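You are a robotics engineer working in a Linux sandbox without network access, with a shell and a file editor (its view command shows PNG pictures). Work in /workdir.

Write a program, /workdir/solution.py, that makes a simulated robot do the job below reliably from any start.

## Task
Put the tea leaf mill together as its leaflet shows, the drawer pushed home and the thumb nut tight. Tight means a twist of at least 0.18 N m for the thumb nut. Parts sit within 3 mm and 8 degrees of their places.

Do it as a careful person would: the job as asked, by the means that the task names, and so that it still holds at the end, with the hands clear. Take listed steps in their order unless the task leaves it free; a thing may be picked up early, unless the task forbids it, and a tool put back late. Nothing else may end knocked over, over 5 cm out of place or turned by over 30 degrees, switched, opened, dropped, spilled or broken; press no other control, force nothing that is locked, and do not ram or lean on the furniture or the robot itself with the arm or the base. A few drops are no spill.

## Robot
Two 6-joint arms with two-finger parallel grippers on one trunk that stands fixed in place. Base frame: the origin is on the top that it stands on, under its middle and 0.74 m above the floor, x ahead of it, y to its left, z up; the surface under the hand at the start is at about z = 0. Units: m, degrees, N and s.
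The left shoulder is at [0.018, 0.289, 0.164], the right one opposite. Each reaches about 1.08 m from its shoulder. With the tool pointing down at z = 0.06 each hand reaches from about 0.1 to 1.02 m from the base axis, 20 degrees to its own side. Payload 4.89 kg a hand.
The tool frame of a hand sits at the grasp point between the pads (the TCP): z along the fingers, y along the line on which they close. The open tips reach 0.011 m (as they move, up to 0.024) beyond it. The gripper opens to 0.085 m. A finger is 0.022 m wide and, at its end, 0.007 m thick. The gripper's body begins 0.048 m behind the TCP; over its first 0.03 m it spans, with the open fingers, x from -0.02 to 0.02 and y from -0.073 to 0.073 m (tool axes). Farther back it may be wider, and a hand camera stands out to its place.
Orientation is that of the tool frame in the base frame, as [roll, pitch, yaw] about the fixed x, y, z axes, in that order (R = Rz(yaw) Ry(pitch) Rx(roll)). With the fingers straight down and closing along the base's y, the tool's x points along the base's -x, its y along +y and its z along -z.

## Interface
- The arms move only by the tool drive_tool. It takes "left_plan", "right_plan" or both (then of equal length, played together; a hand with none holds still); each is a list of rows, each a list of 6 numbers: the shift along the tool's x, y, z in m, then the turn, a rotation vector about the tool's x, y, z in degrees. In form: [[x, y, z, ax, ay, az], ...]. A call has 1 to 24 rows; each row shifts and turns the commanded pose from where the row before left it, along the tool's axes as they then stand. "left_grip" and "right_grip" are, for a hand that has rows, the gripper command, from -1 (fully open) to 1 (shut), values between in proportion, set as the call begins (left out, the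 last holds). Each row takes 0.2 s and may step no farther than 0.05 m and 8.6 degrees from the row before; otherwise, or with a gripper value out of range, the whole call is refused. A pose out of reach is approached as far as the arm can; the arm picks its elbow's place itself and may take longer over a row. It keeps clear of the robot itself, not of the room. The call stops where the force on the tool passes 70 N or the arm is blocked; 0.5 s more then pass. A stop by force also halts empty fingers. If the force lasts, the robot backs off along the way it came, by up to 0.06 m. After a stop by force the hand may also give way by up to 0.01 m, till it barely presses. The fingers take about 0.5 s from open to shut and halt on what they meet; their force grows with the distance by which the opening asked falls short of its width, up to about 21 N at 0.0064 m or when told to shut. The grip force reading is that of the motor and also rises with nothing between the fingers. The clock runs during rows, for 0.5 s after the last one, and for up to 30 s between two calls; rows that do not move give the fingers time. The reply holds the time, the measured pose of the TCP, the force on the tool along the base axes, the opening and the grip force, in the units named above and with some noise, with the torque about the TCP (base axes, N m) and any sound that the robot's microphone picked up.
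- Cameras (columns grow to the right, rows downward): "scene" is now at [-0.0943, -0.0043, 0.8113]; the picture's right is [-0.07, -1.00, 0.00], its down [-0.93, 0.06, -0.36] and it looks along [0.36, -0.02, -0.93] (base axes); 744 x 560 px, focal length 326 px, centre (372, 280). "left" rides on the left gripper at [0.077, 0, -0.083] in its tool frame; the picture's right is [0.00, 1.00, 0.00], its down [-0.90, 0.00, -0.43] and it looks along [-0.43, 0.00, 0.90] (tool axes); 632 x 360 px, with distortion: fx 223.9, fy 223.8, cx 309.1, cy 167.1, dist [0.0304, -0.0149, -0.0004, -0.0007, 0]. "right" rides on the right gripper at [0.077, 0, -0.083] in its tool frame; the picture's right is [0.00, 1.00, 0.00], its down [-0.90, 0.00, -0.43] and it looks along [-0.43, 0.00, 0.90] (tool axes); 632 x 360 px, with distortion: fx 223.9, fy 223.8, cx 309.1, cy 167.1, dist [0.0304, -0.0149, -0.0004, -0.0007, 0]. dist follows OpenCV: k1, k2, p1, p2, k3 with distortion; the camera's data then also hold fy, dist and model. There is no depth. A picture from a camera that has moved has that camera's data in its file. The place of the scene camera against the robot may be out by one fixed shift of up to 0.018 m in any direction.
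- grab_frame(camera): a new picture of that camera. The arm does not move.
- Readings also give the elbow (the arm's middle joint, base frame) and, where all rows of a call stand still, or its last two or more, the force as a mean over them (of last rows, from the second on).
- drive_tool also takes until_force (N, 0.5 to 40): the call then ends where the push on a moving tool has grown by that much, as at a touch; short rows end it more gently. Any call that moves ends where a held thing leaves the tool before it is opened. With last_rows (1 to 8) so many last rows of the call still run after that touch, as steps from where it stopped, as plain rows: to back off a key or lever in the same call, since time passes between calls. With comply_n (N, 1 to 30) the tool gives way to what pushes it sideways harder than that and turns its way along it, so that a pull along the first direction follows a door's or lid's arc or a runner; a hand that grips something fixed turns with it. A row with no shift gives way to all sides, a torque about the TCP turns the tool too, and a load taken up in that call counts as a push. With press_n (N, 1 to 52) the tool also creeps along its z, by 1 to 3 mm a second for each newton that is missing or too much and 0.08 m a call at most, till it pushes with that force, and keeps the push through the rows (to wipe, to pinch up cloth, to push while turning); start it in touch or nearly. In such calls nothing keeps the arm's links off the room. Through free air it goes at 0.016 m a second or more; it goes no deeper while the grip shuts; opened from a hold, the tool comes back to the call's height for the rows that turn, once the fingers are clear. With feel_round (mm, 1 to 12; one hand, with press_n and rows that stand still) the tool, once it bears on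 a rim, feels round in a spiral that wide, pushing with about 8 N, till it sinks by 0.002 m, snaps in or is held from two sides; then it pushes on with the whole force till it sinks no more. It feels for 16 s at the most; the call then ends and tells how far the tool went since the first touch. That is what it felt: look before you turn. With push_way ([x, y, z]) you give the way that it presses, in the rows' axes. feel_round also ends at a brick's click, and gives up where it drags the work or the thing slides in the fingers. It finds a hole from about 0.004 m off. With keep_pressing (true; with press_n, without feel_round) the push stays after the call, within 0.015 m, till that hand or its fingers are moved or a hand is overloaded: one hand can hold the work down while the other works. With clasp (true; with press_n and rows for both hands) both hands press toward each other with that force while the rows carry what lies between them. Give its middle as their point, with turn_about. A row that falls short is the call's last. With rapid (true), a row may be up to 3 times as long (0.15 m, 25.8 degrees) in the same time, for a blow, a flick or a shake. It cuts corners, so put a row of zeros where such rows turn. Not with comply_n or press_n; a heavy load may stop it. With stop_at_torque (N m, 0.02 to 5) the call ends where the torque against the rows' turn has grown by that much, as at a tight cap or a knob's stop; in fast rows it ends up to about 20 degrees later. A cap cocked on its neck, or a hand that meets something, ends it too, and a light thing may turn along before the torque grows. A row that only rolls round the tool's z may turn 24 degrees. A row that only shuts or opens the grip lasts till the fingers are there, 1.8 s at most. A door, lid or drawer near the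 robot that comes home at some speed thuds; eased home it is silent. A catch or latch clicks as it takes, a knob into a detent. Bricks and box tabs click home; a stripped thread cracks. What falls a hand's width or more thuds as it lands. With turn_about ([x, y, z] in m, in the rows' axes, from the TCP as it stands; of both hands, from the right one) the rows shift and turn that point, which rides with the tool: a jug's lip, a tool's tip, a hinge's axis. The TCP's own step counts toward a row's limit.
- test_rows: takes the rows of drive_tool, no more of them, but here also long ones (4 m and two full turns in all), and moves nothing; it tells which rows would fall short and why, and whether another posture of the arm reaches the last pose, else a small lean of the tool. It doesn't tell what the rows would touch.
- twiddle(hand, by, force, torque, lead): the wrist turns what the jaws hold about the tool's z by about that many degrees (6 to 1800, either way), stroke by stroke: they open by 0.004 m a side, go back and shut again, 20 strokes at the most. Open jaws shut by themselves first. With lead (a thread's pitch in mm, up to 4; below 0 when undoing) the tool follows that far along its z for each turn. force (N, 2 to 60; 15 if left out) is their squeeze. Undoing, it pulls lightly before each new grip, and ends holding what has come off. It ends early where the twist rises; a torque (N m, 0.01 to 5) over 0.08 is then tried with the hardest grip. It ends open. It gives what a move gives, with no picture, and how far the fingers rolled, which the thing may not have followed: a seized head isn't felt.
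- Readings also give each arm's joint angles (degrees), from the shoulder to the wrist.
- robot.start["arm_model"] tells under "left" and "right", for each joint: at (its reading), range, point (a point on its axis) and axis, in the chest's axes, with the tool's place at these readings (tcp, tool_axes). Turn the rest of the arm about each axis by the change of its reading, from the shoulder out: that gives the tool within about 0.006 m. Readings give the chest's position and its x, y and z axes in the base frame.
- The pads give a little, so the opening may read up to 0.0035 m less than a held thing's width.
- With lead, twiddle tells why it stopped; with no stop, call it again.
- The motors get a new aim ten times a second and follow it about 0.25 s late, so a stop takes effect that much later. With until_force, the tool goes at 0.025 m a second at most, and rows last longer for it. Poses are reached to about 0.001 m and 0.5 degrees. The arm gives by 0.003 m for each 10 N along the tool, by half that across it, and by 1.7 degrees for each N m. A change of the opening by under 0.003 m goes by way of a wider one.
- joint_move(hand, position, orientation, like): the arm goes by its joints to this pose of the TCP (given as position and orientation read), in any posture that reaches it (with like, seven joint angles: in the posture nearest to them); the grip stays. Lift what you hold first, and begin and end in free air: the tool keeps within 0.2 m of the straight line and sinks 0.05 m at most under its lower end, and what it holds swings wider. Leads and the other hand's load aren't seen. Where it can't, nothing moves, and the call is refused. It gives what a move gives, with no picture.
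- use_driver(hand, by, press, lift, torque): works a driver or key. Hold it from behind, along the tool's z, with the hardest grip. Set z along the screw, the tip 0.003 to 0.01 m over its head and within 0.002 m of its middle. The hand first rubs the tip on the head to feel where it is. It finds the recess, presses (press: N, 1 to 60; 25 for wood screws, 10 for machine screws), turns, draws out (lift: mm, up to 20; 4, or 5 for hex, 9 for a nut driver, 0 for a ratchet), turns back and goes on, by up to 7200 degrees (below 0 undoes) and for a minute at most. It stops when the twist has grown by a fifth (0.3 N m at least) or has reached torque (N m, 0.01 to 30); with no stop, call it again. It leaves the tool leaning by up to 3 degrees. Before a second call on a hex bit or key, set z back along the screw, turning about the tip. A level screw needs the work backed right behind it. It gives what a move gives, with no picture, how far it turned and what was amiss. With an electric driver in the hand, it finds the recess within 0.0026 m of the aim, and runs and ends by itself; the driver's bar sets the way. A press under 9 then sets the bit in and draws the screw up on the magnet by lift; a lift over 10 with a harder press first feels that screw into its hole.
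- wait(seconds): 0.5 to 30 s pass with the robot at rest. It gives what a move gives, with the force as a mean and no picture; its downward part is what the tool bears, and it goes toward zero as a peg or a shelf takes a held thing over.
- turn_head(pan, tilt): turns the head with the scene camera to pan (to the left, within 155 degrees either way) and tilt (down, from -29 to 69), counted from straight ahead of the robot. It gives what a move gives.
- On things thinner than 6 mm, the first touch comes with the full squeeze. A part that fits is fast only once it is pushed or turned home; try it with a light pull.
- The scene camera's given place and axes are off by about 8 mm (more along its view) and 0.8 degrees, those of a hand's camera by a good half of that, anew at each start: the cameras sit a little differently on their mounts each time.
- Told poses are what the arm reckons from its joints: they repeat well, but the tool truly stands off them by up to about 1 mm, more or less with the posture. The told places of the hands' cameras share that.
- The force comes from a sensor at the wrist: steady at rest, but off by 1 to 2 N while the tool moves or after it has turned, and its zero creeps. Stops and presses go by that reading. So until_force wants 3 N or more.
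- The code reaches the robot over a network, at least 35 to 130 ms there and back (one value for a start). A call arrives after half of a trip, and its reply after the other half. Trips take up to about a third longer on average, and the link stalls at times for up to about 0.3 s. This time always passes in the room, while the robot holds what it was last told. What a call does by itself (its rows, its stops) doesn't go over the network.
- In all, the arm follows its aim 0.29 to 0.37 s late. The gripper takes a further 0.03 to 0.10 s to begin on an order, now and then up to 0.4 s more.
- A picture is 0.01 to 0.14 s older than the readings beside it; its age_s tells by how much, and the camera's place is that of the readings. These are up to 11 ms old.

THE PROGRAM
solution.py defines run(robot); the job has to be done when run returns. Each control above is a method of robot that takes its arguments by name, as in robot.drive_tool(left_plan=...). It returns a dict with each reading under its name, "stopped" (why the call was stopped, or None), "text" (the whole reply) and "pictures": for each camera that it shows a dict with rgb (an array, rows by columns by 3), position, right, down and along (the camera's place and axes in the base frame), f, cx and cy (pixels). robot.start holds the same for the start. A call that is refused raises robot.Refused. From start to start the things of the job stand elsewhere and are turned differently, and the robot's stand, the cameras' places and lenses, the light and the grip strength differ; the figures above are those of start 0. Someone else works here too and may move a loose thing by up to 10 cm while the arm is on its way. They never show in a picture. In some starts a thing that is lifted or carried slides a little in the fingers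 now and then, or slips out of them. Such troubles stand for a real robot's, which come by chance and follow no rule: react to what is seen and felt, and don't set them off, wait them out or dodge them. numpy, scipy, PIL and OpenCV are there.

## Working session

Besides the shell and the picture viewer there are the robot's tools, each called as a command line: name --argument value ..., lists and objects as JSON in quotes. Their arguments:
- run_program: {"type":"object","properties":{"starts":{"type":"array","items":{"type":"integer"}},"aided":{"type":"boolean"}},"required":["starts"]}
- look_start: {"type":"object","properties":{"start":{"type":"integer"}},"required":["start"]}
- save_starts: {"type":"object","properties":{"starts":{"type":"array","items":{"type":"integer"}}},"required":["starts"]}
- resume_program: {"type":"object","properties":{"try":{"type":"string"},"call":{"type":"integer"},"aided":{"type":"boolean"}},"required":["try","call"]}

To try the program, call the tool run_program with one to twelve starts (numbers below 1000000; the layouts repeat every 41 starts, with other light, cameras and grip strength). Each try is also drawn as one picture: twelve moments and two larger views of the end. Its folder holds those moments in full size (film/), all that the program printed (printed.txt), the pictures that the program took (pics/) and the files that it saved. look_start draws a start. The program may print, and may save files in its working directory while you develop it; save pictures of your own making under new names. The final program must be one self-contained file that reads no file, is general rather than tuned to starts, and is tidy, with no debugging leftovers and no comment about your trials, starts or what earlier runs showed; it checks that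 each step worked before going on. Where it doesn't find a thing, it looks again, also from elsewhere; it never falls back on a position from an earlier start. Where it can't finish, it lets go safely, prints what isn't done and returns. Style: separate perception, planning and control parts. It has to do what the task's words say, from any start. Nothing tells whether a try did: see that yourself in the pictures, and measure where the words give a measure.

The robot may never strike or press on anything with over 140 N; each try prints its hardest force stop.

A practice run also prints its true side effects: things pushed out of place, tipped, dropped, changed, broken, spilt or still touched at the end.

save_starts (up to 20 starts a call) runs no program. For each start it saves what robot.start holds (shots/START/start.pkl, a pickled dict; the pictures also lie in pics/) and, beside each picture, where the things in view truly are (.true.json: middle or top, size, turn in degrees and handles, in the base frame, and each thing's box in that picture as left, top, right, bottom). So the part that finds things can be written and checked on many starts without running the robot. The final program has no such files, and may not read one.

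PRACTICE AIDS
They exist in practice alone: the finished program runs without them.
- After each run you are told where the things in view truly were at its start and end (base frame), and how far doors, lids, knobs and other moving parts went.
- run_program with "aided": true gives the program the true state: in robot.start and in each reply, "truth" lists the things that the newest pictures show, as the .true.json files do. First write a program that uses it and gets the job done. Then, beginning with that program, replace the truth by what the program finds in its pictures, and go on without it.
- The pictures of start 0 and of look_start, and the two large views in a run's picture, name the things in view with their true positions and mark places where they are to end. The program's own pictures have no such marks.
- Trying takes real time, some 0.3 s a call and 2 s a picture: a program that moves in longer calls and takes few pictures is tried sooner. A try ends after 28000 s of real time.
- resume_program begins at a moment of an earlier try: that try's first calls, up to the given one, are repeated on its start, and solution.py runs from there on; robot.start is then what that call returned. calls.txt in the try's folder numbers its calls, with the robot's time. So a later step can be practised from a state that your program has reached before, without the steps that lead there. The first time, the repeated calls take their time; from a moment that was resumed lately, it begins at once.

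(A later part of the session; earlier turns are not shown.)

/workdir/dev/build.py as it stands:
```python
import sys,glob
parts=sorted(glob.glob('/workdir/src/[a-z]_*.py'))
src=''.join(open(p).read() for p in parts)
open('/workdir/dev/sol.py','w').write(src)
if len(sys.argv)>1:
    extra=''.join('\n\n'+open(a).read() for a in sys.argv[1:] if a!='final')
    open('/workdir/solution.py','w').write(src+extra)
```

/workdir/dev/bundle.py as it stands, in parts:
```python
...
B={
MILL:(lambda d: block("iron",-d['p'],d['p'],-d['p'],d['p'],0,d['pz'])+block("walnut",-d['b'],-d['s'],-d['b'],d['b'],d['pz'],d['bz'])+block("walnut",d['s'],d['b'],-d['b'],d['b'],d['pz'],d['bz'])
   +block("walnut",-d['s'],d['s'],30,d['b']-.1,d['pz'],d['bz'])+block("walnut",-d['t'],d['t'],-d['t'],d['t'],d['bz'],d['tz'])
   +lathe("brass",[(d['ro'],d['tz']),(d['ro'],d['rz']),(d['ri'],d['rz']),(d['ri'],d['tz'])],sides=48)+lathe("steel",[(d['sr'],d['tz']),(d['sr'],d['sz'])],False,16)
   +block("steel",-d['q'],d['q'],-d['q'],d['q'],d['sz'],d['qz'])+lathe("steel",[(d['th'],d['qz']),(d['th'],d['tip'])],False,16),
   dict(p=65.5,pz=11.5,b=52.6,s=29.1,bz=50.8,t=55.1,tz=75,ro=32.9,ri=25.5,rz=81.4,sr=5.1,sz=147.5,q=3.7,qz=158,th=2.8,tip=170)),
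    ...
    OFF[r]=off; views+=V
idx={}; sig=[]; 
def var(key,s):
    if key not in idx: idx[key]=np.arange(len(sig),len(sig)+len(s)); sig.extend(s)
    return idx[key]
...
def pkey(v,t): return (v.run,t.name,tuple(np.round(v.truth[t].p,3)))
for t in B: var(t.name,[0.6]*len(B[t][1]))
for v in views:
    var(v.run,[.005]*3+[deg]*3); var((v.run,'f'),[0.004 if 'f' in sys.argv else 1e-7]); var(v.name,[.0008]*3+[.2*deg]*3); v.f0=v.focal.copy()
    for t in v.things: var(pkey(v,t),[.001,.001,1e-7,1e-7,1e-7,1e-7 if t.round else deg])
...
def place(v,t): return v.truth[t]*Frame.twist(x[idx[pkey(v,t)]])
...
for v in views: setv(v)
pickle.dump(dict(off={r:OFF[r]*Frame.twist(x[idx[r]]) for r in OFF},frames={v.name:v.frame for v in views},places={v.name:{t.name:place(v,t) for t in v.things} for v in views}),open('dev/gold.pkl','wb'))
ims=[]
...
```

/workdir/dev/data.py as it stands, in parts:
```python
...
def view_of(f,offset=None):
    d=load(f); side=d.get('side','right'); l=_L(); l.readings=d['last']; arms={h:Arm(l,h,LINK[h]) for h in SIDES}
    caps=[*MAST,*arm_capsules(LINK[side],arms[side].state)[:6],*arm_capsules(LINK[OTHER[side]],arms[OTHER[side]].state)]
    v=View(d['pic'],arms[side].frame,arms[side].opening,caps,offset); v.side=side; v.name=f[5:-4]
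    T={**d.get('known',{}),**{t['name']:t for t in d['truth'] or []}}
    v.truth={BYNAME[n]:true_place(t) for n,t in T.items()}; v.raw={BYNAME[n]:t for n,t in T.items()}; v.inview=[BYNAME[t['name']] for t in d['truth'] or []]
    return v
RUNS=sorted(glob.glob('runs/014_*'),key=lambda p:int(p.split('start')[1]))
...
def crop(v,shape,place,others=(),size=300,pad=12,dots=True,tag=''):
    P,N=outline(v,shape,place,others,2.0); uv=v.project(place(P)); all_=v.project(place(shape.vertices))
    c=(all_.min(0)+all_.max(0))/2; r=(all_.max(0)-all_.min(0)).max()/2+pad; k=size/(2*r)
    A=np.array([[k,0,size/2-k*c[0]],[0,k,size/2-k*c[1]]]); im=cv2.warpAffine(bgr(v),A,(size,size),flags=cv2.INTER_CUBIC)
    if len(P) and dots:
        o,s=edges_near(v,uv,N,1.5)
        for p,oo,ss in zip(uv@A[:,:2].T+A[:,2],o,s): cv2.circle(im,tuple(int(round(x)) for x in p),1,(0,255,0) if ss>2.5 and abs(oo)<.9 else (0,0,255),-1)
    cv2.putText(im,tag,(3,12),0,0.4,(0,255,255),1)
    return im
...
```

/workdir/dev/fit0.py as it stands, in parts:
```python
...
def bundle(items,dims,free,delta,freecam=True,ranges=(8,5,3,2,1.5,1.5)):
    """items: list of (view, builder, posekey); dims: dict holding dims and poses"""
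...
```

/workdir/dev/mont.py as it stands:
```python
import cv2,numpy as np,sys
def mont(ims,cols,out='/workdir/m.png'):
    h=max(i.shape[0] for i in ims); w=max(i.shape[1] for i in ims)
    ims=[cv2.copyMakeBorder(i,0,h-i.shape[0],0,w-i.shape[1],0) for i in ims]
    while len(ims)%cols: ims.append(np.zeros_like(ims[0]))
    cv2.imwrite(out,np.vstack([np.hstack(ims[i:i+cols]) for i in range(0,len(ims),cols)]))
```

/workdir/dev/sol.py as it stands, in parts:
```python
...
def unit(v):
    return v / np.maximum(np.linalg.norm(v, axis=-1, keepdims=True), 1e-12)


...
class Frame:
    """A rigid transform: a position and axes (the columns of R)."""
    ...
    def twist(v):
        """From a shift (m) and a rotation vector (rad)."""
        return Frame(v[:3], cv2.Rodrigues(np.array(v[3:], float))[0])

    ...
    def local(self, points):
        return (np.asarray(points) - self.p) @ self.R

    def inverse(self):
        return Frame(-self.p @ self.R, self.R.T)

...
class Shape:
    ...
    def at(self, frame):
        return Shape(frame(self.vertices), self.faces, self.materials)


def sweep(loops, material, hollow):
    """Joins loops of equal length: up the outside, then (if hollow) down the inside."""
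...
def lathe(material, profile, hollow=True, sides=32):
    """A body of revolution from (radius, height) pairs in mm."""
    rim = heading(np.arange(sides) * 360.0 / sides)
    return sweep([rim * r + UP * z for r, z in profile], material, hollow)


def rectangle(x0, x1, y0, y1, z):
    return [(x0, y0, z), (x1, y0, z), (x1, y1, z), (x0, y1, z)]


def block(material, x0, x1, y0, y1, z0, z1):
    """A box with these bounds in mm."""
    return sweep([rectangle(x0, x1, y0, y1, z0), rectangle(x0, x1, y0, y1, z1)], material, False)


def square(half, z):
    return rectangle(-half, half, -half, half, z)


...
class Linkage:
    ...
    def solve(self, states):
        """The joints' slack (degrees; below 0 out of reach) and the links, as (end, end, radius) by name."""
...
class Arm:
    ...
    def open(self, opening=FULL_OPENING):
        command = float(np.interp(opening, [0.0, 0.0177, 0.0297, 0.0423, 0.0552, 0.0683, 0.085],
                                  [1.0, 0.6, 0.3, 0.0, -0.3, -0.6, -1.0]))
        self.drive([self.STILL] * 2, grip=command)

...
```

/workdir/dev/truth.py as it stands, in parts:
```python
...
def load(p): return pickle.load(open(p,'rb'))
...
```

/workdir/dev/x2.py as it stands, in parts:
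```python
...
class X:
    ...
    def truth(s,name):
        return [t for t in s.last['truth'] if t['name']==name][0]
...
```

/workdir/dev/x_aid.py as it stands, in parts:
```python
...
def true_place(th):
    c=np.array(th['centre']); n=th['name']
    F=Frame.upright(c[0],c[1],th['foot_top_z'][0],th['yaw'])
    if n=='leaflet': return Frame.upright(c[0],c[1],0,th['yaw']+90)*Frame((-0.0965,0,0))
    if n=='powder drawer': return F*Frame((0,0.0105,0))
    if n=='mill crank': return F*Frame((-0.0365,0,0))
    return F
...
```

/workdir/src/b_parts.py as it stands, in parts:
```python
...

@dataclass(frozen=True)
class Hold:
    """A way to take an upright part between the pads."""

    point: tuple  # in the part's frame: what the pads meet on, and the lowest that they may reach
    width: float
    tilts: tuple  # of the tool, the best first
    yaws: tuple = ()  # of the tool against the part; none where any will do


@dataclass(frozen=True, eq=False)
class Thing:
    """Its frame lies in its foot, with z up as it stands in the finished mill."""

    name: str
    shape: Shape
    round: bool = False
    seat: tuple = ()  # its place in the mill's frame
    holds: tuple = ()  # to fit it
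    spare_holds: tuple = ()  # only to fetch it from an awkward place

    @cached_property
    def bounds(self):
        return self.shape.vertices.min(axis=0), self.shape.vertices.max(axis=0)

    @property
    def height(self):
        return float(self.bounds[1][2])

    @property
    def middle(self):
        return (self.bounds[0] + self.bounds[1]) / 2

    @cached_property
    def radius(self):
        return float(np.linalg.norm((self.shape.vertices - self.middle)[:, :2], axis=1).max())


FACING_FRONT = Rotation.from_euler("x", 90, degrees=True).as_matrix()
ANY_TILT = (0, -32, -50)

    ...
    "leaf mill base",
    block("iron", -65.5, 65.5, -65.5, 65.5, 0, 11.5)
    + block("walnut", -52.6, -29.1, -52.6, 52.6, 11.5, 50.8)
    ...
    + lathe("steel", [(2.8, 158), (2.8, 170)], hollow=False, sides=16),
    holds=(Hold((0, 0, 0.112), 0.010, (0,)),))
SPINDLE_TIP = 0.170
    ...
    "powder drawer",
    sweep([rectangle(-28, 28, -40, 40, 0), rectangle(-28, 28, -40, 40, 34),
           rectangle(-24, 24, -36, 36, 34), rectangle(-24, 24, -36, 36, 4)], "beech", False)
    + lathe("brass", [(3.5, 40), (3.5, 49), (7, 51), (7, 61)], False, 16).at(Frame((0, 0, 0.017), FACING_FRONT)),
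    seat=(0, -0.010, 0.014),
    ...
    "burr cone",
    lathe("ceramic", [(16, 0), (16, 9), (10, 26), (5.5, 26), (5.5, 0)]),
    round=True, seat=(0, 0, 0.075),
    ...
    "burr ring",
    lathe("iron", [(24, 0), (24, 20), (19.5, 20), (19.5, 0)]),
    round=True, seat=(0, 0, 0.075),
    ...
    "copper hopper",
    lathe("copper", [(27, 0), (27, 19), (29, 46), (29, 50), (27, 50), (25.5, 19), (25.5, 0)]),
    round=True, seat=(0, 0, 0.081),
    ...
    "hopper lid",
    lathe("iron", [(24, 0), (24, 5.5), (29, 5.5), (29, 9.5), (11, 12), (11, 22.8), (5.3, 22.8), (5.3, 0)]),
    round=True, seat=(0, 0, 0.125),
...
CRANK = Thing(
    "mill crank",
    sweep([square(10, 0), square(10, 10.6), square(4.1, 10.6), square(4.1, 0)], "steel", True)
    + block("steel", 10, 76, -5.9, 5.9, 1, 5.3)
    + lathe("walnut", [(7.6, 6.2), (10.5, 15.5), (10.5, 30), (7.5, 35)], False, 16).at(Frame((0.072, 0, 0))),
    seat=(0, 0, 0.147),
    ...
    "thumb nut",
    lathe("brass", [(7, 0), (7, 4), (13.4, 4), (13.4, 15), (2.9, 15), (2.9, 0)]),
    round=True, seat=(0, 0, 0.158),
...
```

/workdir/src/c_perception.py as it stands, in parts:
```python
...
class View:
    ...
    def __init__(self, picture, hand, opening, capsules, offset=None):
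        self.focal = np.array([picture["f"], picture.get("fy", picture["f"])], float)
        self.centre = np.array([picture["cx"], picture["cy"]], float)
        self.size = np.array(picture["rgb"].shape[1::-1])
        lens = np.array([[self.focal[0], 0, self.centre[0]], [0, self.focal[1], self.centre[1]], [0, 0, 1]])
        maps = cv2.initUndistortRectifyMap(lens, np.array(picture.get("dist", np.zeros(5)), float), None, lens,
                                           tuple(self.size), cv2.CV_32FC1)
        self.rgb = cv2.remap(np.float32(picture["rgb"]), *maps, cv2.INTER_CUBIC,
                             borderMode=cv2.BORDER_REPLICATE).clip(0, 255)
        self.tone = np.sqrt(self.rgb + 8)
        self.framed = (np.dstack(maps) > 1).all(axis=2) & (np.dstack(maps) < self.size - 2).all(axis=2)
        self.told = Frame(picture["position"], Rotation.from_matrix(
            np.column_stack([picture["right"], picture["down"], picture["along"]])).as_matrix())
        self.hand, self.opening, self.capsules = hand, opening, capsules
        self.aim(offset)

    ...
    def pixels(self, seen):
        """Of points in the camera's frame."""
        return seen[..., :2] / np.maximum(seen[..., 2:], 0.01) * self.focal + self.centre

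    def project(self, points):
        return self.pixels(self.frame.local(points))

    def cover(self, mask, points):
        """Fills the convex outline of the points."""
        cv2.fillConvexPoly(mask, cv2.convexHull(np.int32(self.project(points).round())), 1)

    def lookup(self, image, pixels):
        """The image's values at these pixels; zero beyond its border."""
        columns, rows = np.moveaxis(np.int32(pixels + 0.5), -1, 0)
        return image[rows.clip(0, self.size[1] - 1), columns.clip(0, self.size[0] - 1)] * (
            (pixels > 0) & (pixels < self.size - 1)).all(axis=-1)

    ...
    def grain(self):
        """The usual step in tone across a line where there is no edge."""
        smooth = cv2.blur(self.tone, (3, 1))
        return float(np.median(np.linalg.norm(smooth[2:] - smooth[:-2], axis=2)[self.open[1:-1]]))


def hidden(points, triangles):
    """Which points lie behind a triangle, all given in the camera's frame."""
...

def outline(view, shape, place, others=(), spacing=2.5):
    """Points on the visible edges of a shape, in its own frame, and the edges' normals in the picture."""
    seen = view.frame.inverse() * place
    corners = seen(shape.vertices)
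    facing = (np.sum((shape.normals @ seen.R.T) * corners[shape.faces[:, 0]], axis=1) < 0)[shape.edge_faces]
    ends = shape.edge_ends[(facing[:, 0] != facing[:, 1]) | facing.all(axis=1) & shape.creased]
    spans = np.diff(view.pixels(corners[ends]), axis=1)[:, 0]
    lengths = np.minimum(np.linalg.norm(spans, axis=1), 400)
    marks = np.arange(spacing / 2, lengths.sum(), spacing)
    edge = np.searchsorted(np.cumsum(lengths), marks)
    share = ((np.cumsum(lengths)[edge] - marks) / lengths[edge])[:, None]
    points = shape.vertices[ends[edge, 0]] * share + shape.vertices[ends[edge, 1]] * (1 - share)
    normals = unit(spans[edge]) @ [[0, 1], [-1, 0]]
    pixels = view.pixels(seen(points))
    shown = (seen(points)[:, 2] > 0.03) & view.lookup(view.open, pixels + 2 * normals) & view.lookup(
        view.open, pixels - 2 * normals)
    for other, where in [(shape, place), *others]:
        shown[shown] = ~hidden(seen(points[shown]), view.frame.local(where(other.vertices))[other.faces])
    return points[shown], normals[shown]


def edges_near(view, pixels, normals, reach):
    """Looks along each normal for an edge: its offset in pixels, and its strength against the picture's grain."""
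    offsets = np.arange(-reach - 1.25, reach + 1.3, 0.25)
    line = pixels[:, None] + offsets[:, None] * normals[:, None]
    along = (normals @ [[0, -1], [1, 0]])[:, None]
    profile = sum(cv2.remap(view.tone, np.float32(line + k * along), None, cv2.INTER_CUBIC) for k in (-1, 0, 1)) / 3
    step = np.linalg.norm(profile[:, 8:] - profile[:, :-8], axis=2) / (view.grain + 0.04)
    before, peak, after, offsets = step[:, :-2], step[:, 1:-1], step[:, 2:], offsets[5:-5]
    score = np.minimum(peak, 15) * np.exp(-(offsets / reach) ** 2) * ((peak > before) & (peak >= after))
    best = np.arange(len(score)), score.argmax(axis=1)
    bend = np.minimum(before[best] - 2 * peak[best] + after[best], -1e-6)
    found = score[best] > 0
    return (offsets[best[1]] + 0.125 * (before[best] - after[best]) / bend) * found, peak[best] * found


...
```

View /workdir/m.png

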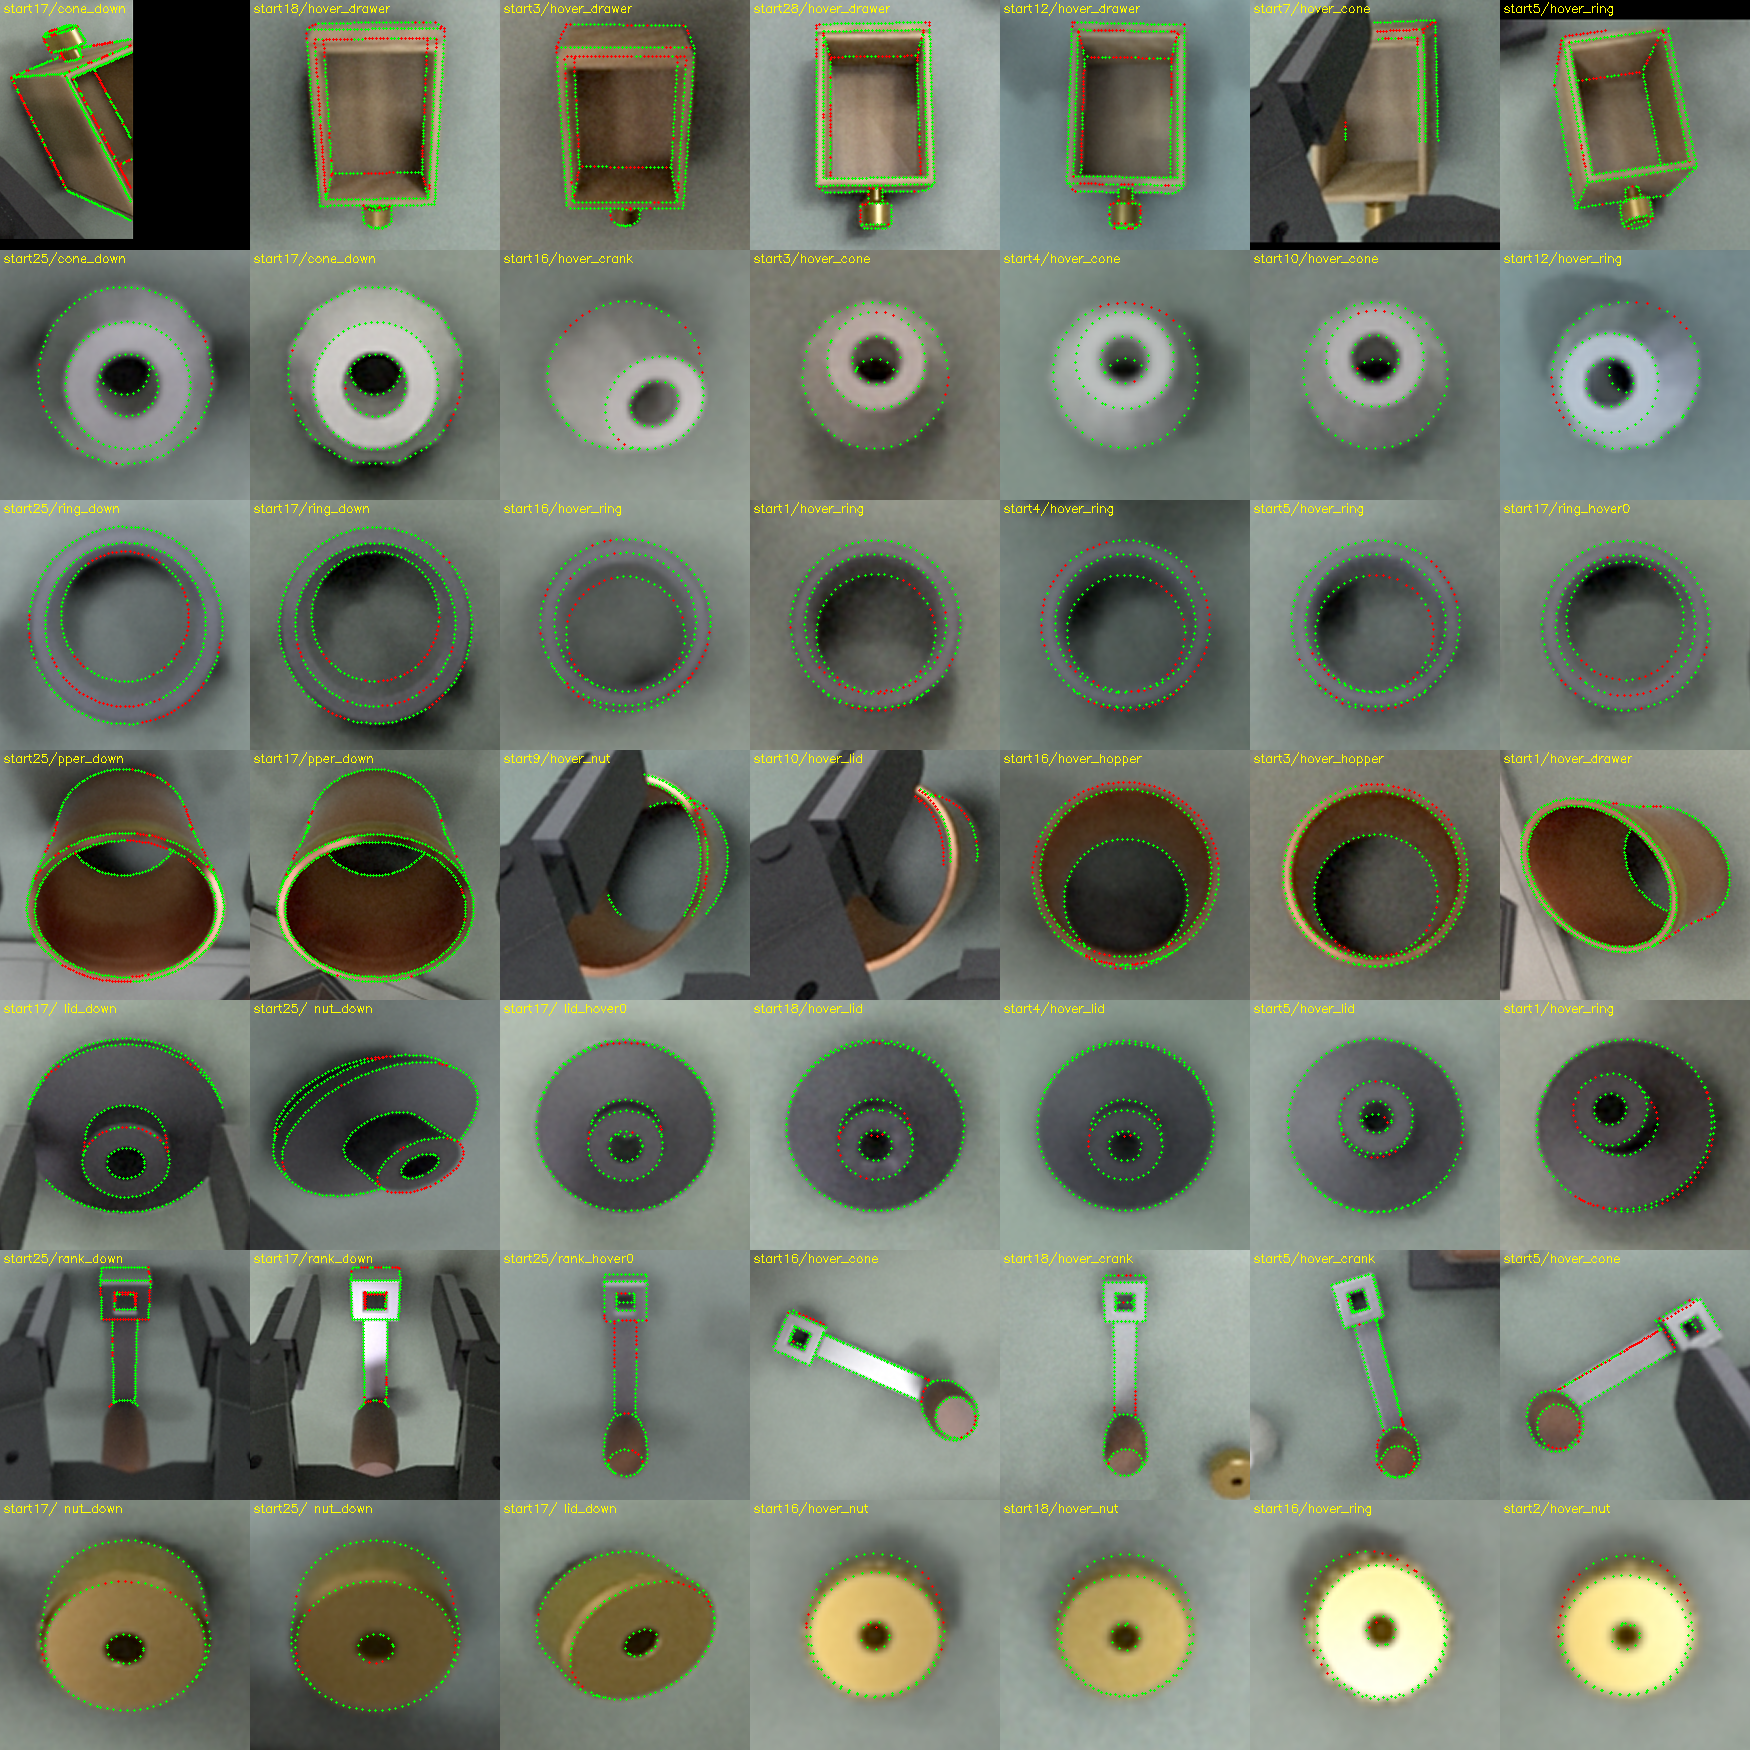

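```bash
cd /workdir && python3 - <<'EOF'
from glob import glob
import json
for th in json.load(open('shots/0/pics/000_scene.true.json'))['things']: print(th['name'],th['size'],th['foot_top_z'])
p='dev/bundle.py'; s=open(p).read()
s=s.replace("for t in B: var(t.name,[0.6]*len(B[t][1]))","for t in B: var(t.name,[1e-4 if k in('z','tz','tip','qz','kz3','sz') and not (t is CRANK and k=='z') else 0.5 for k in B[t][1]])")
s=s.replace("[.0008]*3+[.2*deg]*3","[.0005]*3+[.1*deg]*3")
s=s.replace("idx={}; sig=[]; ","""if 'lin' in sys.argv:
    for v in views: v.tone=v.rgb/20; v.__dict__.pop('grain',None)
idx={}; sig=[]; """)
open(p,'w').write(s)
EOF
(python3 dev/bundle.py fresh | tail -28 | cut -c1-150 > /tmp/a.txt &  sleep 3; OMP_NUM_THREADS=1 python3 dev/bundle.py fresh lin | tail -28 | cut -c1-150 > /tmp/b.txt; wait); cat /tmp/a.txt /tmp/b.txt
```

```text
leaf mill base [0.132, 0.132, 0.17] [0.0, 0.17]
powder drawer [0.056, 0.101, 0.034] [0.0, 0.034]
burr cone [0.032, 0.032, 0.026] [0.0, 0.026]
burr ring [0.048, 0.048, 0.02] [0.0, 0.02]
copper hopper [0.058, 0.058, 0.05] [0.0, 0.05]
hopper lid [0.058, 0.058, 0.022] [0.0, 0.023]
mill crank [0.093, 0.022, 0.035] [0.0, 0.035]
thumb nut [0.028, 0.028, 0.015] [0.0, 0.015]
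leaflet [0.42, 0.193, 0.265] [0.0, 0.265]
median miss 0.2779125263914466
leaf mill base p=65.37 pz=10.51 b=52.66 s=29.10 bz=50.06 t=55.30 tz=75.00 ro=32.69 ri=25.74 rz=80.69 sr=4.97 sz=147.50 q=3.43 qz=158.00 th=1.87 tip=17
powder drawer a=27.72 b=40.09 z=34.00 ai=24.64 bi=36.45 bf=36.60 f=3.31 r1=3.60 k1=48.18? r2=7.70 k2=48.23 k3=58.45 r3=5.67 k4=60.30 kz=17.00
burr cone r0=15.95 r1=16.29 z1=9.35? r2=10.17 z=26.00 h=4.96 h2=5.16
burr ring r=23.64 z=20.00 h=19.69 h2=20.03
copper hopper r0=27.59 r1=27.14 r2=29.13 r3=29.24 z=50.00 h3=26.90 h1=25.32 h0=24.74
hopper lid r0=23.46 z0=6.08 r=28.91 z1=9.98 b=11.47 z2=11.86 z=22.80 h=5.03
mill crank a=9.48 z=10.85 h=4.16 e=75.99? w=5.44 z0=1.31? z1=4.24? k0=7.75 kz0=6.18? k1=10.58 kz1=15.76? kz2=30.24? k2=8.09 kz3=35.00 kx=71.95
thumb nut r0=7.00? z0=3.84 r=13.97 z1=13.48 r2=13.10 z=15.00 h=2.95
runs/014_start1 [ 1.568 -4.518  3.681  0.03  -0.522 -0.164] change [ 1.229 -1.715 -0.728 -0.448 -0.315 -0.167] f [0.]
runs/014_start2 [ 1.301  1.228 -2.021 -0.576  0.338 -0.536] change [-0.225 -1.021  0.159 -0.091  0.246 -0.666] f [-0.]
runs/014_start3 [ 0.5   -2.765  2.447 -0.26   0.414 -0.233] change [ 0.54   1.378 -0.721  0.258 -0.215  0.394] f [0.]
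runs/014_start4 [ 2.225 -1.899  0.65  -0.157  0.005 -0.005] change [-0.643  0.089 -1.16  -0.077  0.271 -0.377] f [0.]
runs/014_start5 [-3.817  0.043 -1.111 -0.091 -0.415  0.416] change [-0.605  2.046 -0.945  0.423  0.084 -0.243] f [0.]
runs/014_start7 [-0.444  1.117 -0.34  -0.166 -0.239 -0.028] change [-0.675  2.517 -1.25   0.418  0.028  0.557] f [0.]
runs/014_start9 [ 1.178  1.846  1.759 -0.243 -0.336  0.081] change [-0.651  2.491 -1.168  0.366  0.116  0.163] f [0.]
runs/014_start10 [ 1.927  2.759  0.047 -0.284 -0.005  0.497] change [ 0.513  0.061 -1.205  0.006 -0.16   0.059] f [0.]
runs/014_start12 [ 0.539  3.207  0.606 -0.301  0.318 -0.793] change [-0.165  0.409 -0.295  0.004 -0.044  0.386] f [0.]
runs/014_start16 [-0.32   5.66  12.048  0.193 -0.032 -0.409] change [-0.292 -2.389 -1.68  -0.57  -0.069  0.293] f [-0.]
runs/014_start18 [-0.583 -0.078  5.169 -0.303 -0.033  0.257] change [ 0.013  1.08  -0.277  0.178 -0.057  0.219] f [0.]
runs/014_start28 [-0.614  0.295  2.282  0.291  0.131  0.119] change [-0.513 -2.082 -1.603 -0.422  0.027  0.356] f [0.]
runs/010_start17 [-0.297 -0.198 -0.339 -0.691 -0.001 -0.162] change [-0.486  0.194 -1.264 -0.059 -0.065 -0.175] f [-0.]
runs/010_start25 [-2.404  0.857 -0.318 -0.149 -0.206 -0.017] change [-0.35  -0.183 -2.8    0.099 -0.013 -0.068] f [-0.]
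view jitter sd [0.215 0.237 0.368 0.055 0.047 0.039]
cal0 [-0.012 -0.019  0.007  0.028  0.     0.001] [0.096 0.184 0.135 0.041 0.031 0.015]
cal1 [-0.033 -0.164  0.281 -0.013  0.007  0.004] [0.204 0.258 0.248 0.047 0.046 0.012]
cal2 [ 0.067 -0.062  0.466 -0.009  0.011  0.004] [0.277 0.146 0.139 0.036 0.054 0.015]
cal3 [-0.052  0.143 -0.256  0.011  0.006  0.002] [0.168 0.232 0.192 0.037 0.044 0.028]
median miss 0.2539474843069911
leaf mill base p=65.44 pz=10.70 b=52.77 s=29.24 bz=50.30 t=55.34 tz=75.00 ro=32.63 ri=25.82 rz=80.83 sr=4.98 sz=147.50 q=3.45 qz=158.00 th=1.82 tip=17
powder drawer a=27.68 b=39.97 z=34.00 ai=24.73 bi=34.96 bf=36.55 f=3.46 r1=3.28 k1=48.07? r2=7.88 k2=48.20 k3=58.33 r3=5.78 k4=60.25 kz=16.95
burr cone r0=15.91 r1=16.25 z1=9.32? r2=10.13 z=26.00 h=5.12 h2=5.33
burr ring r=23.66 z=20.00 h=19.72 h2=22.30
copper hopper r0=27.57 r1=27.23 r2=29.13 r3=29.19 z=50.00 h3=26.99 h1=25.42 h0=24.81
hopper lid r0=23.47 z0=6.16 r=28.96 z1=10.04 b=11.44 z2=11.70 z=22.80 h=5.18
mill crank a=9.40 z=10.71 h=4.42 e=76.00? w=5.41 z0=1.93? z1=3.94? k0=7.91 kz0=6.12? k1=10.69 kz1=15.73? kz2=30.16? k2=8.08 kz3=35.00 kx=71.98
thumb nut r0=7.00? z0=3.92 r=14.05 z1=13.37 r2=13.09 z=15.00 h=3.09
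runs/014_start1 [ 1.763 -5.182  3.682 -0.12  -0.576 -0.156] change [ 1.424 -2.379 -0.721 -0.598 -0.37  -0.158] f [0.]
runs/014_start2 [ 1.072  1.168 -2.126 -0.57   0.385 -0.524] change [-0.454 -1.08   0.053 -0.085  0.293 -0.654] f [-0.]
runs/014_start3 [ 0.267 -2.648  2.384 -0.233  0.466 -0.221] change [ 0.306  1.492 -0.786  0.284 -0.164  0.406] f [0.]
runs/014_start4 [ 2.589 -1.889  0.894 -0.141 -0.084  0.171] change [-0.279  0.097 -0.918 -0.061  0.182 -0.202] f [0.]
runs/014_start5 [-3.969 -0.294 -1.238 -0.169 -0.371  0.386] change [-0.762  1.712 -1.074  0.346  0.128 -0.271] f [0.]
runs/014_start7 [-0.262  1.245 -0.359 -0.138 -0.28  -0.026] change [-0.495  2.647 -1.269  0.446 -0.012  0.559] f [0.]
runs/014_start9 [ 1.244  1.994  1.706 -0.207 -0.354  0.098] change [-0.586  2.64  -1.22   0.402  0.099  0.18 ] f [0.]
runs/014_start10 [ 1.934  3.149  0.154 -0.214  0.009  0.461] change [ 0.522  0.45  -1.096  0.076 -0.147  0.023] f [0.]
runs/014_start12 [ 0.693  3.185  0.498 -0.308  0.284 -0.766] change [-0.01   0.39  -0.403 -0.003 -0.078  0.413] f [0.]
runs/014_start16 [-0.478  5.493 11.985  0.149  0.006 -0.371] change [-0.448 -2.559 -1.741 -0.615 -0.03   0.331] f [-0.]
runs/014_start18 [-0.728  0.405  5.129 -0.205 -0.003  0.265] change [-0.132  1.564 -0.313  0.276 -0.027  0.226] f [0.]
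runs/014_start28 [-0.705  0.383  2.184  0.313  0.153  0.108] change [-0.604 -1.995 -1.702 -0.4    0.049  0.344] f [0.]
runs/010_start17 [-0.576 -0.162 -0.339 -0.666  0.102 -0.224] change [-0.764  0.231 -1.264 -0.035  0.039 -0.236] f [-0.]
runs/010_start25 [-2.45   0.95  -0.259 -0.095 -0.21  -0.008] change [-0.396 -0.091 -2.741  0.153 -0.018 -0.059] f [-0.]
view jitter sd [0.219 0.245 0.348 0.056 0.048 0.039]
cal0 [-0.042  0.008  0.008  0.028  0.005 -0.002] [0.094 0.182 0.155 0.038 0.031 0.012]
cal1 [-0.035 -0.175  0.264 -0.014  0.004  0.004] [0.202 0.268 0.246 0.054 0.044 0.013]
cal2 [ 0.058 -0.064  0.454 -0.01   0.008  0.003] [0.287 0.17  0.125 0.036 0.055 0.012]
cal3 [-0.06   0.155 -0.264  0.014  0.003  0.005] [0.179 0.237 0.144 0.036 0.041 0.028]
```

```bash
cd /workdir && python3 - <<'EOF'
p='src/b_parts.py'; s=open(p).read()
a=s.index('    block("iron", -65.5'); b=s.index('    holds=(Hold((0, 0, 0.112)')
s=s[:a]+'''    block("iron", -65.5, 65.5, -65.5, 65.5, 0, 10.8)
    + block("walnut", -52.7, -29.2, -52.7, 52.7, 10.8, 50.2)
    + block("walnut", 29.2, 52.7, -52.7, 52.7, 10.8, 50.2)
    + block("walnut", -29.2, 29.2, 30, 52.6, 10.8, 50.2)
    + block("walnut", -55.3, 55.3, -55.3, 55.3, 50.2, 75)
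    + lathe("brass", [(32.7, 75), (32.7, 80.9), (25.8, 80.9), (25.8, 75)], sides=48)
    + lathe("steel", [(5, 75), (5, 147.5)], hollow=False, sides=16)
    + block("steel", -3.5, 3.5, -3.5, 3.5, 147.5, 158)
    + lathe("steel", [(2.3, 158), (2.3, 170)], hollow=False, sides=16),
'''+s[b:]
s=s.replace('''    sweep([rectangle(-28, 28, -40, 40, 0), rectangle(-28, 28, -40, 40, 34),
           rectangle(-24, 24, -36, 36, 34), rectangle(-24, 24, -36, 36, 4)], "beech", False)
    + lathe("brass", [(3.5, 40), (3.5, 49), (7, 51), (7, 61)], False, 16).at(Frame((0, 0, 0.017), FACING_FRONT)),''',
'''    sweep([rectangle(-27.7, 27.7, -40, 40, 0), rectangle(-27.7, 27.7, -40, 40, 34),
           rectangle(-24.6, 24.6, -36.5, 36.5, 34), rectangle(-24.6, 24.6, -36.5, 36.5, 3.4)], "beech", False)
    + lathe("brass", [(3.5, 40), (3.5, 48), (7.7, 48.2), (7.7, 58.4), (5.7, 60.3)], False, 16).at(
        Frame((0, 0, 0.017), FACING_FRONT)),''')
s=s.replace("[(16, 0), (16, 9), (10, 26), (5.5, 26), (5.5, 0)]","[(16, 0), (16.1, 9.3), (10.1, 26), (5.2, 26), (5.2, 0)]")
s=s.replace("[(24, 0), (24, 20), (19.5, 20), (19.5, 0)]","[(23.7, 0), (23.7, 20), (19.7, 20), (19.7, 0)]")
s=s.replace("[(27, 0), (27, 19), (29, 46), (29, 50), (27, 50), (25.5, 19), (25.5, 0)]","[(27.5, 0), (27.3, 19), (29.1, 44), (29.1, 50), (27, 50), (25.4, 19), (24.8, 0)]")
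s=s.replace("[(24, 0), (24, 5.5), (29, 5.5), (29, 9.5), (11, 12), (11, 22.8), (5.3, 22.8), (5.3, 0)]","[(24, 0), (24, 6), (29, 6), (29, 10), (11.4, 11.8), (11.4, 22.8), (5.2, 22.8), (5.2, 0)]")
s=s.replace('''sweep([square(10, 0), square(10, 10.6), square(4.1, 10.6), square(4.1, 0)], "steel", True)
    + block("steel", 10, 76, -5.9, 5.9, 1, 5.3)
    + lathe("walnut", [(7.6, 6.2), (10.5, 15.5), (10.5, 30), (7.5, 35)]''','''sweep([square(9.6, 0), square(9.6, 10.8), square(4.3, 10.8), square(4.3, 0)], "steel", True)
    + block("steel", 9.6, 76, -5.5, 5.5, 1, 4.2)
    + lathe("walnut", [(7.8, 6), (10.6, 15.7), (10.6, 30), (8, 35)]''')
s=s.replace("[(7, 0), (7, 4), (13.4, 4), (13.4, 15), (2.9, 15), (2.9, 0)]","[(7, 0), (7, 4), (14, 4), (14, 13.4), (13.1, 15), (3, 15), (3, 0)]")
open(p,'w').write(s)

p='src/c_perception.py'; s=open(p).read()
s=s.replace("        self.tone = np.sqrt(self.rgb + 8)\n","")
s=s.replace('''        """The usual step in tone across a line where there is no edge."""
        smooth = cv2.blur(self.tone, (3, 1))''','''        """The usual step in the root of the colour across a line where there is no edge."""
        smooth = cv2.blur(np.sqrt(self.rgb + 8), (3, 1))''')
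s=s.replace('''cv2.remap(view.tone, np.float32(line + k * along), None, cv2.INTER_CUBIC) for k in (-1, 0, 1)) / 3
    step = np.linalg.norm(profile[:, 8:] - profile[:, :-8], axis=2) / (view.grain + 0.04)
''','''cv2.remap(view.rgb, np.float32(line + k * along), None, cv2.INTER_CUBIC) for k in (-1, 0, 1)) / 3
    noise = 2 * np.sqrt(profile.mean(axis=(1, 2)) + 8) * (view.grain + 0.04)
    step = np.linalg.norm(profile[:, 8:] - profile[:, :-8], axis=2) / noise[:, None]
''')
a=s.index('@dataclass\nclass Fit:')
s=s[:a]+'''@dataclass
class Body:
    """A shape at a place. Its slack gives the likely errors: along its axes in mm, then about them in degrees."""

    shape: Shape
    place: Frame
    slack: tuple = (0, 0, 0, 0, 0, 0)
    support: float = 0.0  # the share of its visible outline that was found on edges
    points: int = 0  # how many points of its outline were visible


def fit_edges(views, bodies, others=(), reach=0.006, mount_slack=(0,) * 6, view_slack=(0,) * 6):
    """Moves the bodies till their outlines lie on the pictures' edges; the others only hide them.

    The camera's mount, and its place in each view, may give as well. Returns the bodies and the mount's change.
    """
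    slacks = [body.slack for body in bodies] + [mount_slack] + [view_slack] * len(views)
    spread = (np.maximum(slacks, 1e-4) * np.repeat([0.001, np.pi / 180], 3)).ravel()
    change = np.zeros((len(slacks), 6))
    frames, mount = [view.frame for view in views], len(bodies)
    for narrowing in (1, 0.7, 0.45, 0.3, 0.15, 0.05, 0, 0):
        moved = [replace(body, place=body.place * Frame.twist(step), support=0.0, points=0)
                 for body, step in zip(bodies, change)]
        rows, misses, weights = [np.zeros((0, len(spread)))], [np.zeros(0)], [np.zeros(0)]
        for (v, view), (b, body) in itertools.product(enumerate(views, mount + 1), enumerate(moved)):
            view.frame = frames[v - mount - 1] * Frame.twist(change[mount] + change[v])
            points, normals = outline(view, body, [*moved, *others])
            if len(points) < 10:
                continue
            seen = view.frame.local(body.place(points))
            span = np.clip(round(4 * narrowing * reach * view.focal[0] / np.median(seen[:, 2])) / 4, 1.5, 25)
            offsets, strengths = edges_near(view, view.pixels(seen), normals, span)
            pull = normals * view.focal / seen[:, 2:]
            pull = np.c_[pull, -np.sum(pull * seen[:, :2], axis=1) / seen[:, 2]]
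            own = pull @ view.frame.R.T @ body.place.R
            row = np.zeros((len(points), len(slacks), 6))
            row[:, b] = np.c_[own, np.cross(points, own)]
            row[:, mount] = row[:, v] = -np.c_[pull, np.cross(seen, pull)]
            rows.append(row.reshape(len(points), -1) * spread / span)
            misses.append(offsets / span)
            weights.append(np.clip((strengths - 2) / 6, 0, 1))
            body.support += np.sum((strengths > 2.5) & (np.abs(offsets) < 1))
            body.points += len(points)
        rows, misses, weights = np.vstack(rows), np.concatenate(misses), np.concatenate(weights)
        step = np.zeros(len(spread))
        for scale in (1.0, 0.7, 0.5, 0.4, 0.4):
            trust = weights / (1 + ((misses - rows @ step) / scale) ** 2) ** 2
            step = np.linalg.solve(rows.T @ (trust[:, None] * rows) + np.eye(len(step)),
                                   rows.T @ (trust * misses) - change.ravel() / spread)
        change += (step * spread).reshape(-1, 6)
    for view, frame in zip(views, frames):
        view.frame = frame
    return [replace(last, place=body.place * Frame.twist(step), support=last.support / max(last.points, 1))
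            for body, last, step in zip(bodies, moved, change)], Frame.twist(change[mount])
'''
s=s.replace('''def outline(view, shape, place, others=(), spacing=2.5):
    """Points on the visible edges of a shape, in its own frame, and the edges' normals in the picture."""
    seen = view.frame.inverse() * place
''','''def outline(view, body, hiders, spacing=2.5):
    """Points on the visible edges of a body, in its own frame, and the edges' normals in the picture."""
    shape, seen = body.shape, view.frame.inverse() * body.place
''')
s=s.replace('''    for other, where in [(shape, place), *others]:
        shown[shown] = ~hidden(seen(points[shown]), view.frame.local(where(other.vertices))[other.faces])
''','''    for hider in hiders:
        corners = view.frame.local(hider.place(hider.shape.vertices))
        box = view.pixels(corners)
        near = shown & (pixels >= box.min(axis=0)).all(axis=1) & (pixels <= box.max(axis=0)).all(axis=1)
        if near.any():
            shown[near] = ~hidden(seen(points[near]), corners[hider.shape.faces])
''')
open(p,'w').write(s)
p='dev/data.py'; s=open(p).read()
s=s.replace("P,N=outline(v,shape,place,others,2.0)","P,N=outline(v,Body(shape,place),[Body(shape,place),*others],2.0)")
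open(p,'w').write(s)
EOF
python3 dev/build.py
cat > dev/t_col.py <<'EOF'
from data import *
G=load('dev/gold.pkl'); rng=np.random.default_rng(0)
def feats(rgb):
    L=np.log(cv2.GaussianBlur(rgb,(0,0),0.7)+5); return np.dstack([L.mean(2),L[...,0]-L[...,1],L[...,1]-L[...,2]])
S={}
for r in RUNS:
  for f in sorted(glob.glob(r+'/*.pkl')):
    if load(f)['side']!='right': continue
    v=view_of(f,G['off'][r]); F=feats(v.rgb)
    pl={t:G['places'].get(v.name,{}).get(t.name,v.truth[t]) for t in v.inview}
    m=np.zeros(v.size[::-1],np.uint8)
    for t,p in pl.items(): v.cover(m,p(t.shape.vertices))
    m=cv2.dilate(m,np.ones((7,7),np.uint8))
    P=np.c_[rng.uniform(0.0,.7,3000),rng.uniform(-.45,.45,3000),np.zeros(3000)]; uv=v.project(P); ok=v.lookup(v.open&(m==0),uv)&(v.frame.local(P)[:,2]>.05)
    T=F[uv[ok,1].round().astype(int),uv[ok,0].round().astype(int)]; ref=np.median(T,0); S.setdefault('table',[]).append((T-ref)[:150])
    for t,p in pl.items():
        sh=t.shape; i=rng.choice(len(sh.faces),400,p=sh.areas/sh.areas.sum()); w=rng.dirichlet([1,1,1],400); Q=p(np.einsum('nk,nkj->nj',w,sh.vertices[sh.faces[i]])); q=v.frame.local(Q); uv=v.pixels(q)
        cosv=-np.sum(unit(Q-v.frame.p)*(sh.normals[i]@p.R.T),1); ok=v.lookup(v.open,uv)&(cosv>rng.uniform(0,1,400))&(q[:,2]>.05)
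        for o,po in pl.items():
            if ok.any(): ok[ok]=~hidden(q[ok],v.frame.local(po(o.shape.vertices))[o.shape.faces])
        X=F[uv[ok,1].round().astype(int),uv[ok,0].round().astype(int)]-ref
        for mt in set(sh.materials): S.setdefault(t.name.split()[-1]+' '+mt,[]).append(X[sh.materials[i][ok]==mt])
ims=[]
for k,x in S.items():
    x=np.vstack(x); S[k]=x; print('%-16s'%k,len(x),np.percentile(x,[5,25,50,75,95],axis=0).T.round(2).tolist())
    pair=[]
    for a,b,ra,rb in((1,0,(-.2,1.2),(-2,1.2)),(1,2,(-.2,1.2),(-.4,1.2))):
        h=np.histogram2d(x[:,b],x[:,a],(100,100),(rb,ra))[0][::-1]; h=cv2.resize(np.uint8(255*(h/h.max())**.4),(220,220),interpolation=0); h=cv2.applyColorMap(h,cv2.COLORMAP_INFERNO)
        cv2.drawMarker(h,(int(220*(0-ra[0])/(ra[1]-ra[0])),int(220*rb[1]/(rb[1]-rb[0]))),(0,255,0),0,220,1); pair.append(h)
    im=np.hstack(pair); cv2.putText(im,k,(60,14),0,.5,(255,255,255),1); ims.append(im)
pickle.dump(S,open('dev/colours.pkl','wb')); mont(ims,4)
EOF
rm -f m.png; python3 dev/t_col.py
```

```text
table            20700 [[-0.33, -0.1, -0.0, 0.08, 0.19], [-0.02, -0.01, 0.0, 0.01, 0.02], [-0.02, -0.01, 0.0, 0.01, 0.02]]
base steel       66 [[-0.93, -0.71, -0.53, -0.4, 0.01], [0.05, 0.12, 0.21, 0.3, 0.37], [-0.09, -0.01, 0.06, 0.15, 0.25]]
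base brass       299 [[-1.15, -0.7, -0.47, -0.22, 0.08], [0.29, 0.33, 0.35, 0.38, 0.5], [0.39, 0.51, 0.57, 0.62, 0.68]]
base iron        788 [[-2.11, -1.42, -1.12, -0.87, -0.57], [0.0, 0.06, 0.1, 0.15, 0.48], [-0.16, -0.12, -0.09, -0.04, 0.16]]
base walnut      2654 [[-1.36, -0.83, -0.61, -0.43, -0.22], [0.26, 0.36, 0.41, 0.45, 0.51], [-0.02, 0.05, 0.1, 0.18, 0.35]]
drawer beech     5285 [[-1.21, -0.7, -0.47, -0.26, -0.02], [0.17, 0.28, 0.31, 0.34, 0.4], [0.14, 0.25, 0.3, 0.35, 0.44]]
drawer brass     236 [[-1.25, -0.88, -0.61, -0.37, 0.09], [0.14, 0.25, 0.31, 0.35, 0.44], [0.23, 0.43, 0.56, 0.71, 0.96]]
cone ceramic     5619 [[-0.42, -0.1, 0.07, 0.23, 0.42], [0.05, 0.08, 0.1, 0.11, 0.13], [-0.08, -0.06, -0.04, -0.02, 0.0]]
ring iron        6397 [[-1.31, -0.94, -0.67, -0.46, -0.26], [-0.01, 0.02, 0.04, 0.07, 0.09], [-0.16, -0.13, -0.1, -0.06, -0.02]]
hopper copper    4634 [[-1.91, -1.53, -1.1, -0.78, -0.3], [0.2, 0.38, 0.5, 0.68, 1.04], [0.09, 0.27, 0.45, 0.58, 0.72]]
lid iron         7705 [[-1.69, -1.13, -0.82, -0.58, -0.3], [0.02, 0.07, 0.09, 0.1, 0.14], [-0.17, -0.13, -0.12, -0.09, -0.04]]
crank steel      4428 [[-0.75, -0.36, -0.01, 0.3, 0.65], [0.01, 0.07, 0.09, 0.1, 0.13], [-0.18, -0.12, -0.1, -0.07, -0.02]]
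crank walnut     2304 [[-1.31, -1.08, -0.81, -0.5, -0.16], [0.11, 0.25, 0.35, 0.43, 0.5], [-0.02, 0.04, 0.12, 0.2, 0.27]]
nut brass        7162 [[-0.98, -0.6, -0.3, 0.06, 0.46], [0.11, 0.2, 0.28, 0.32, 0.37], [0.19, 0.41, 0.56, 0.64, 0.82]]
leaflet paper    2053 [[-1.08, -0.2, 0.05, 0.17, 0.29], [0.07, 0.09, 0.1, 0.11, 0.34], [-0.05, -0.03, -0.02, -0.01, 0.09]]
```

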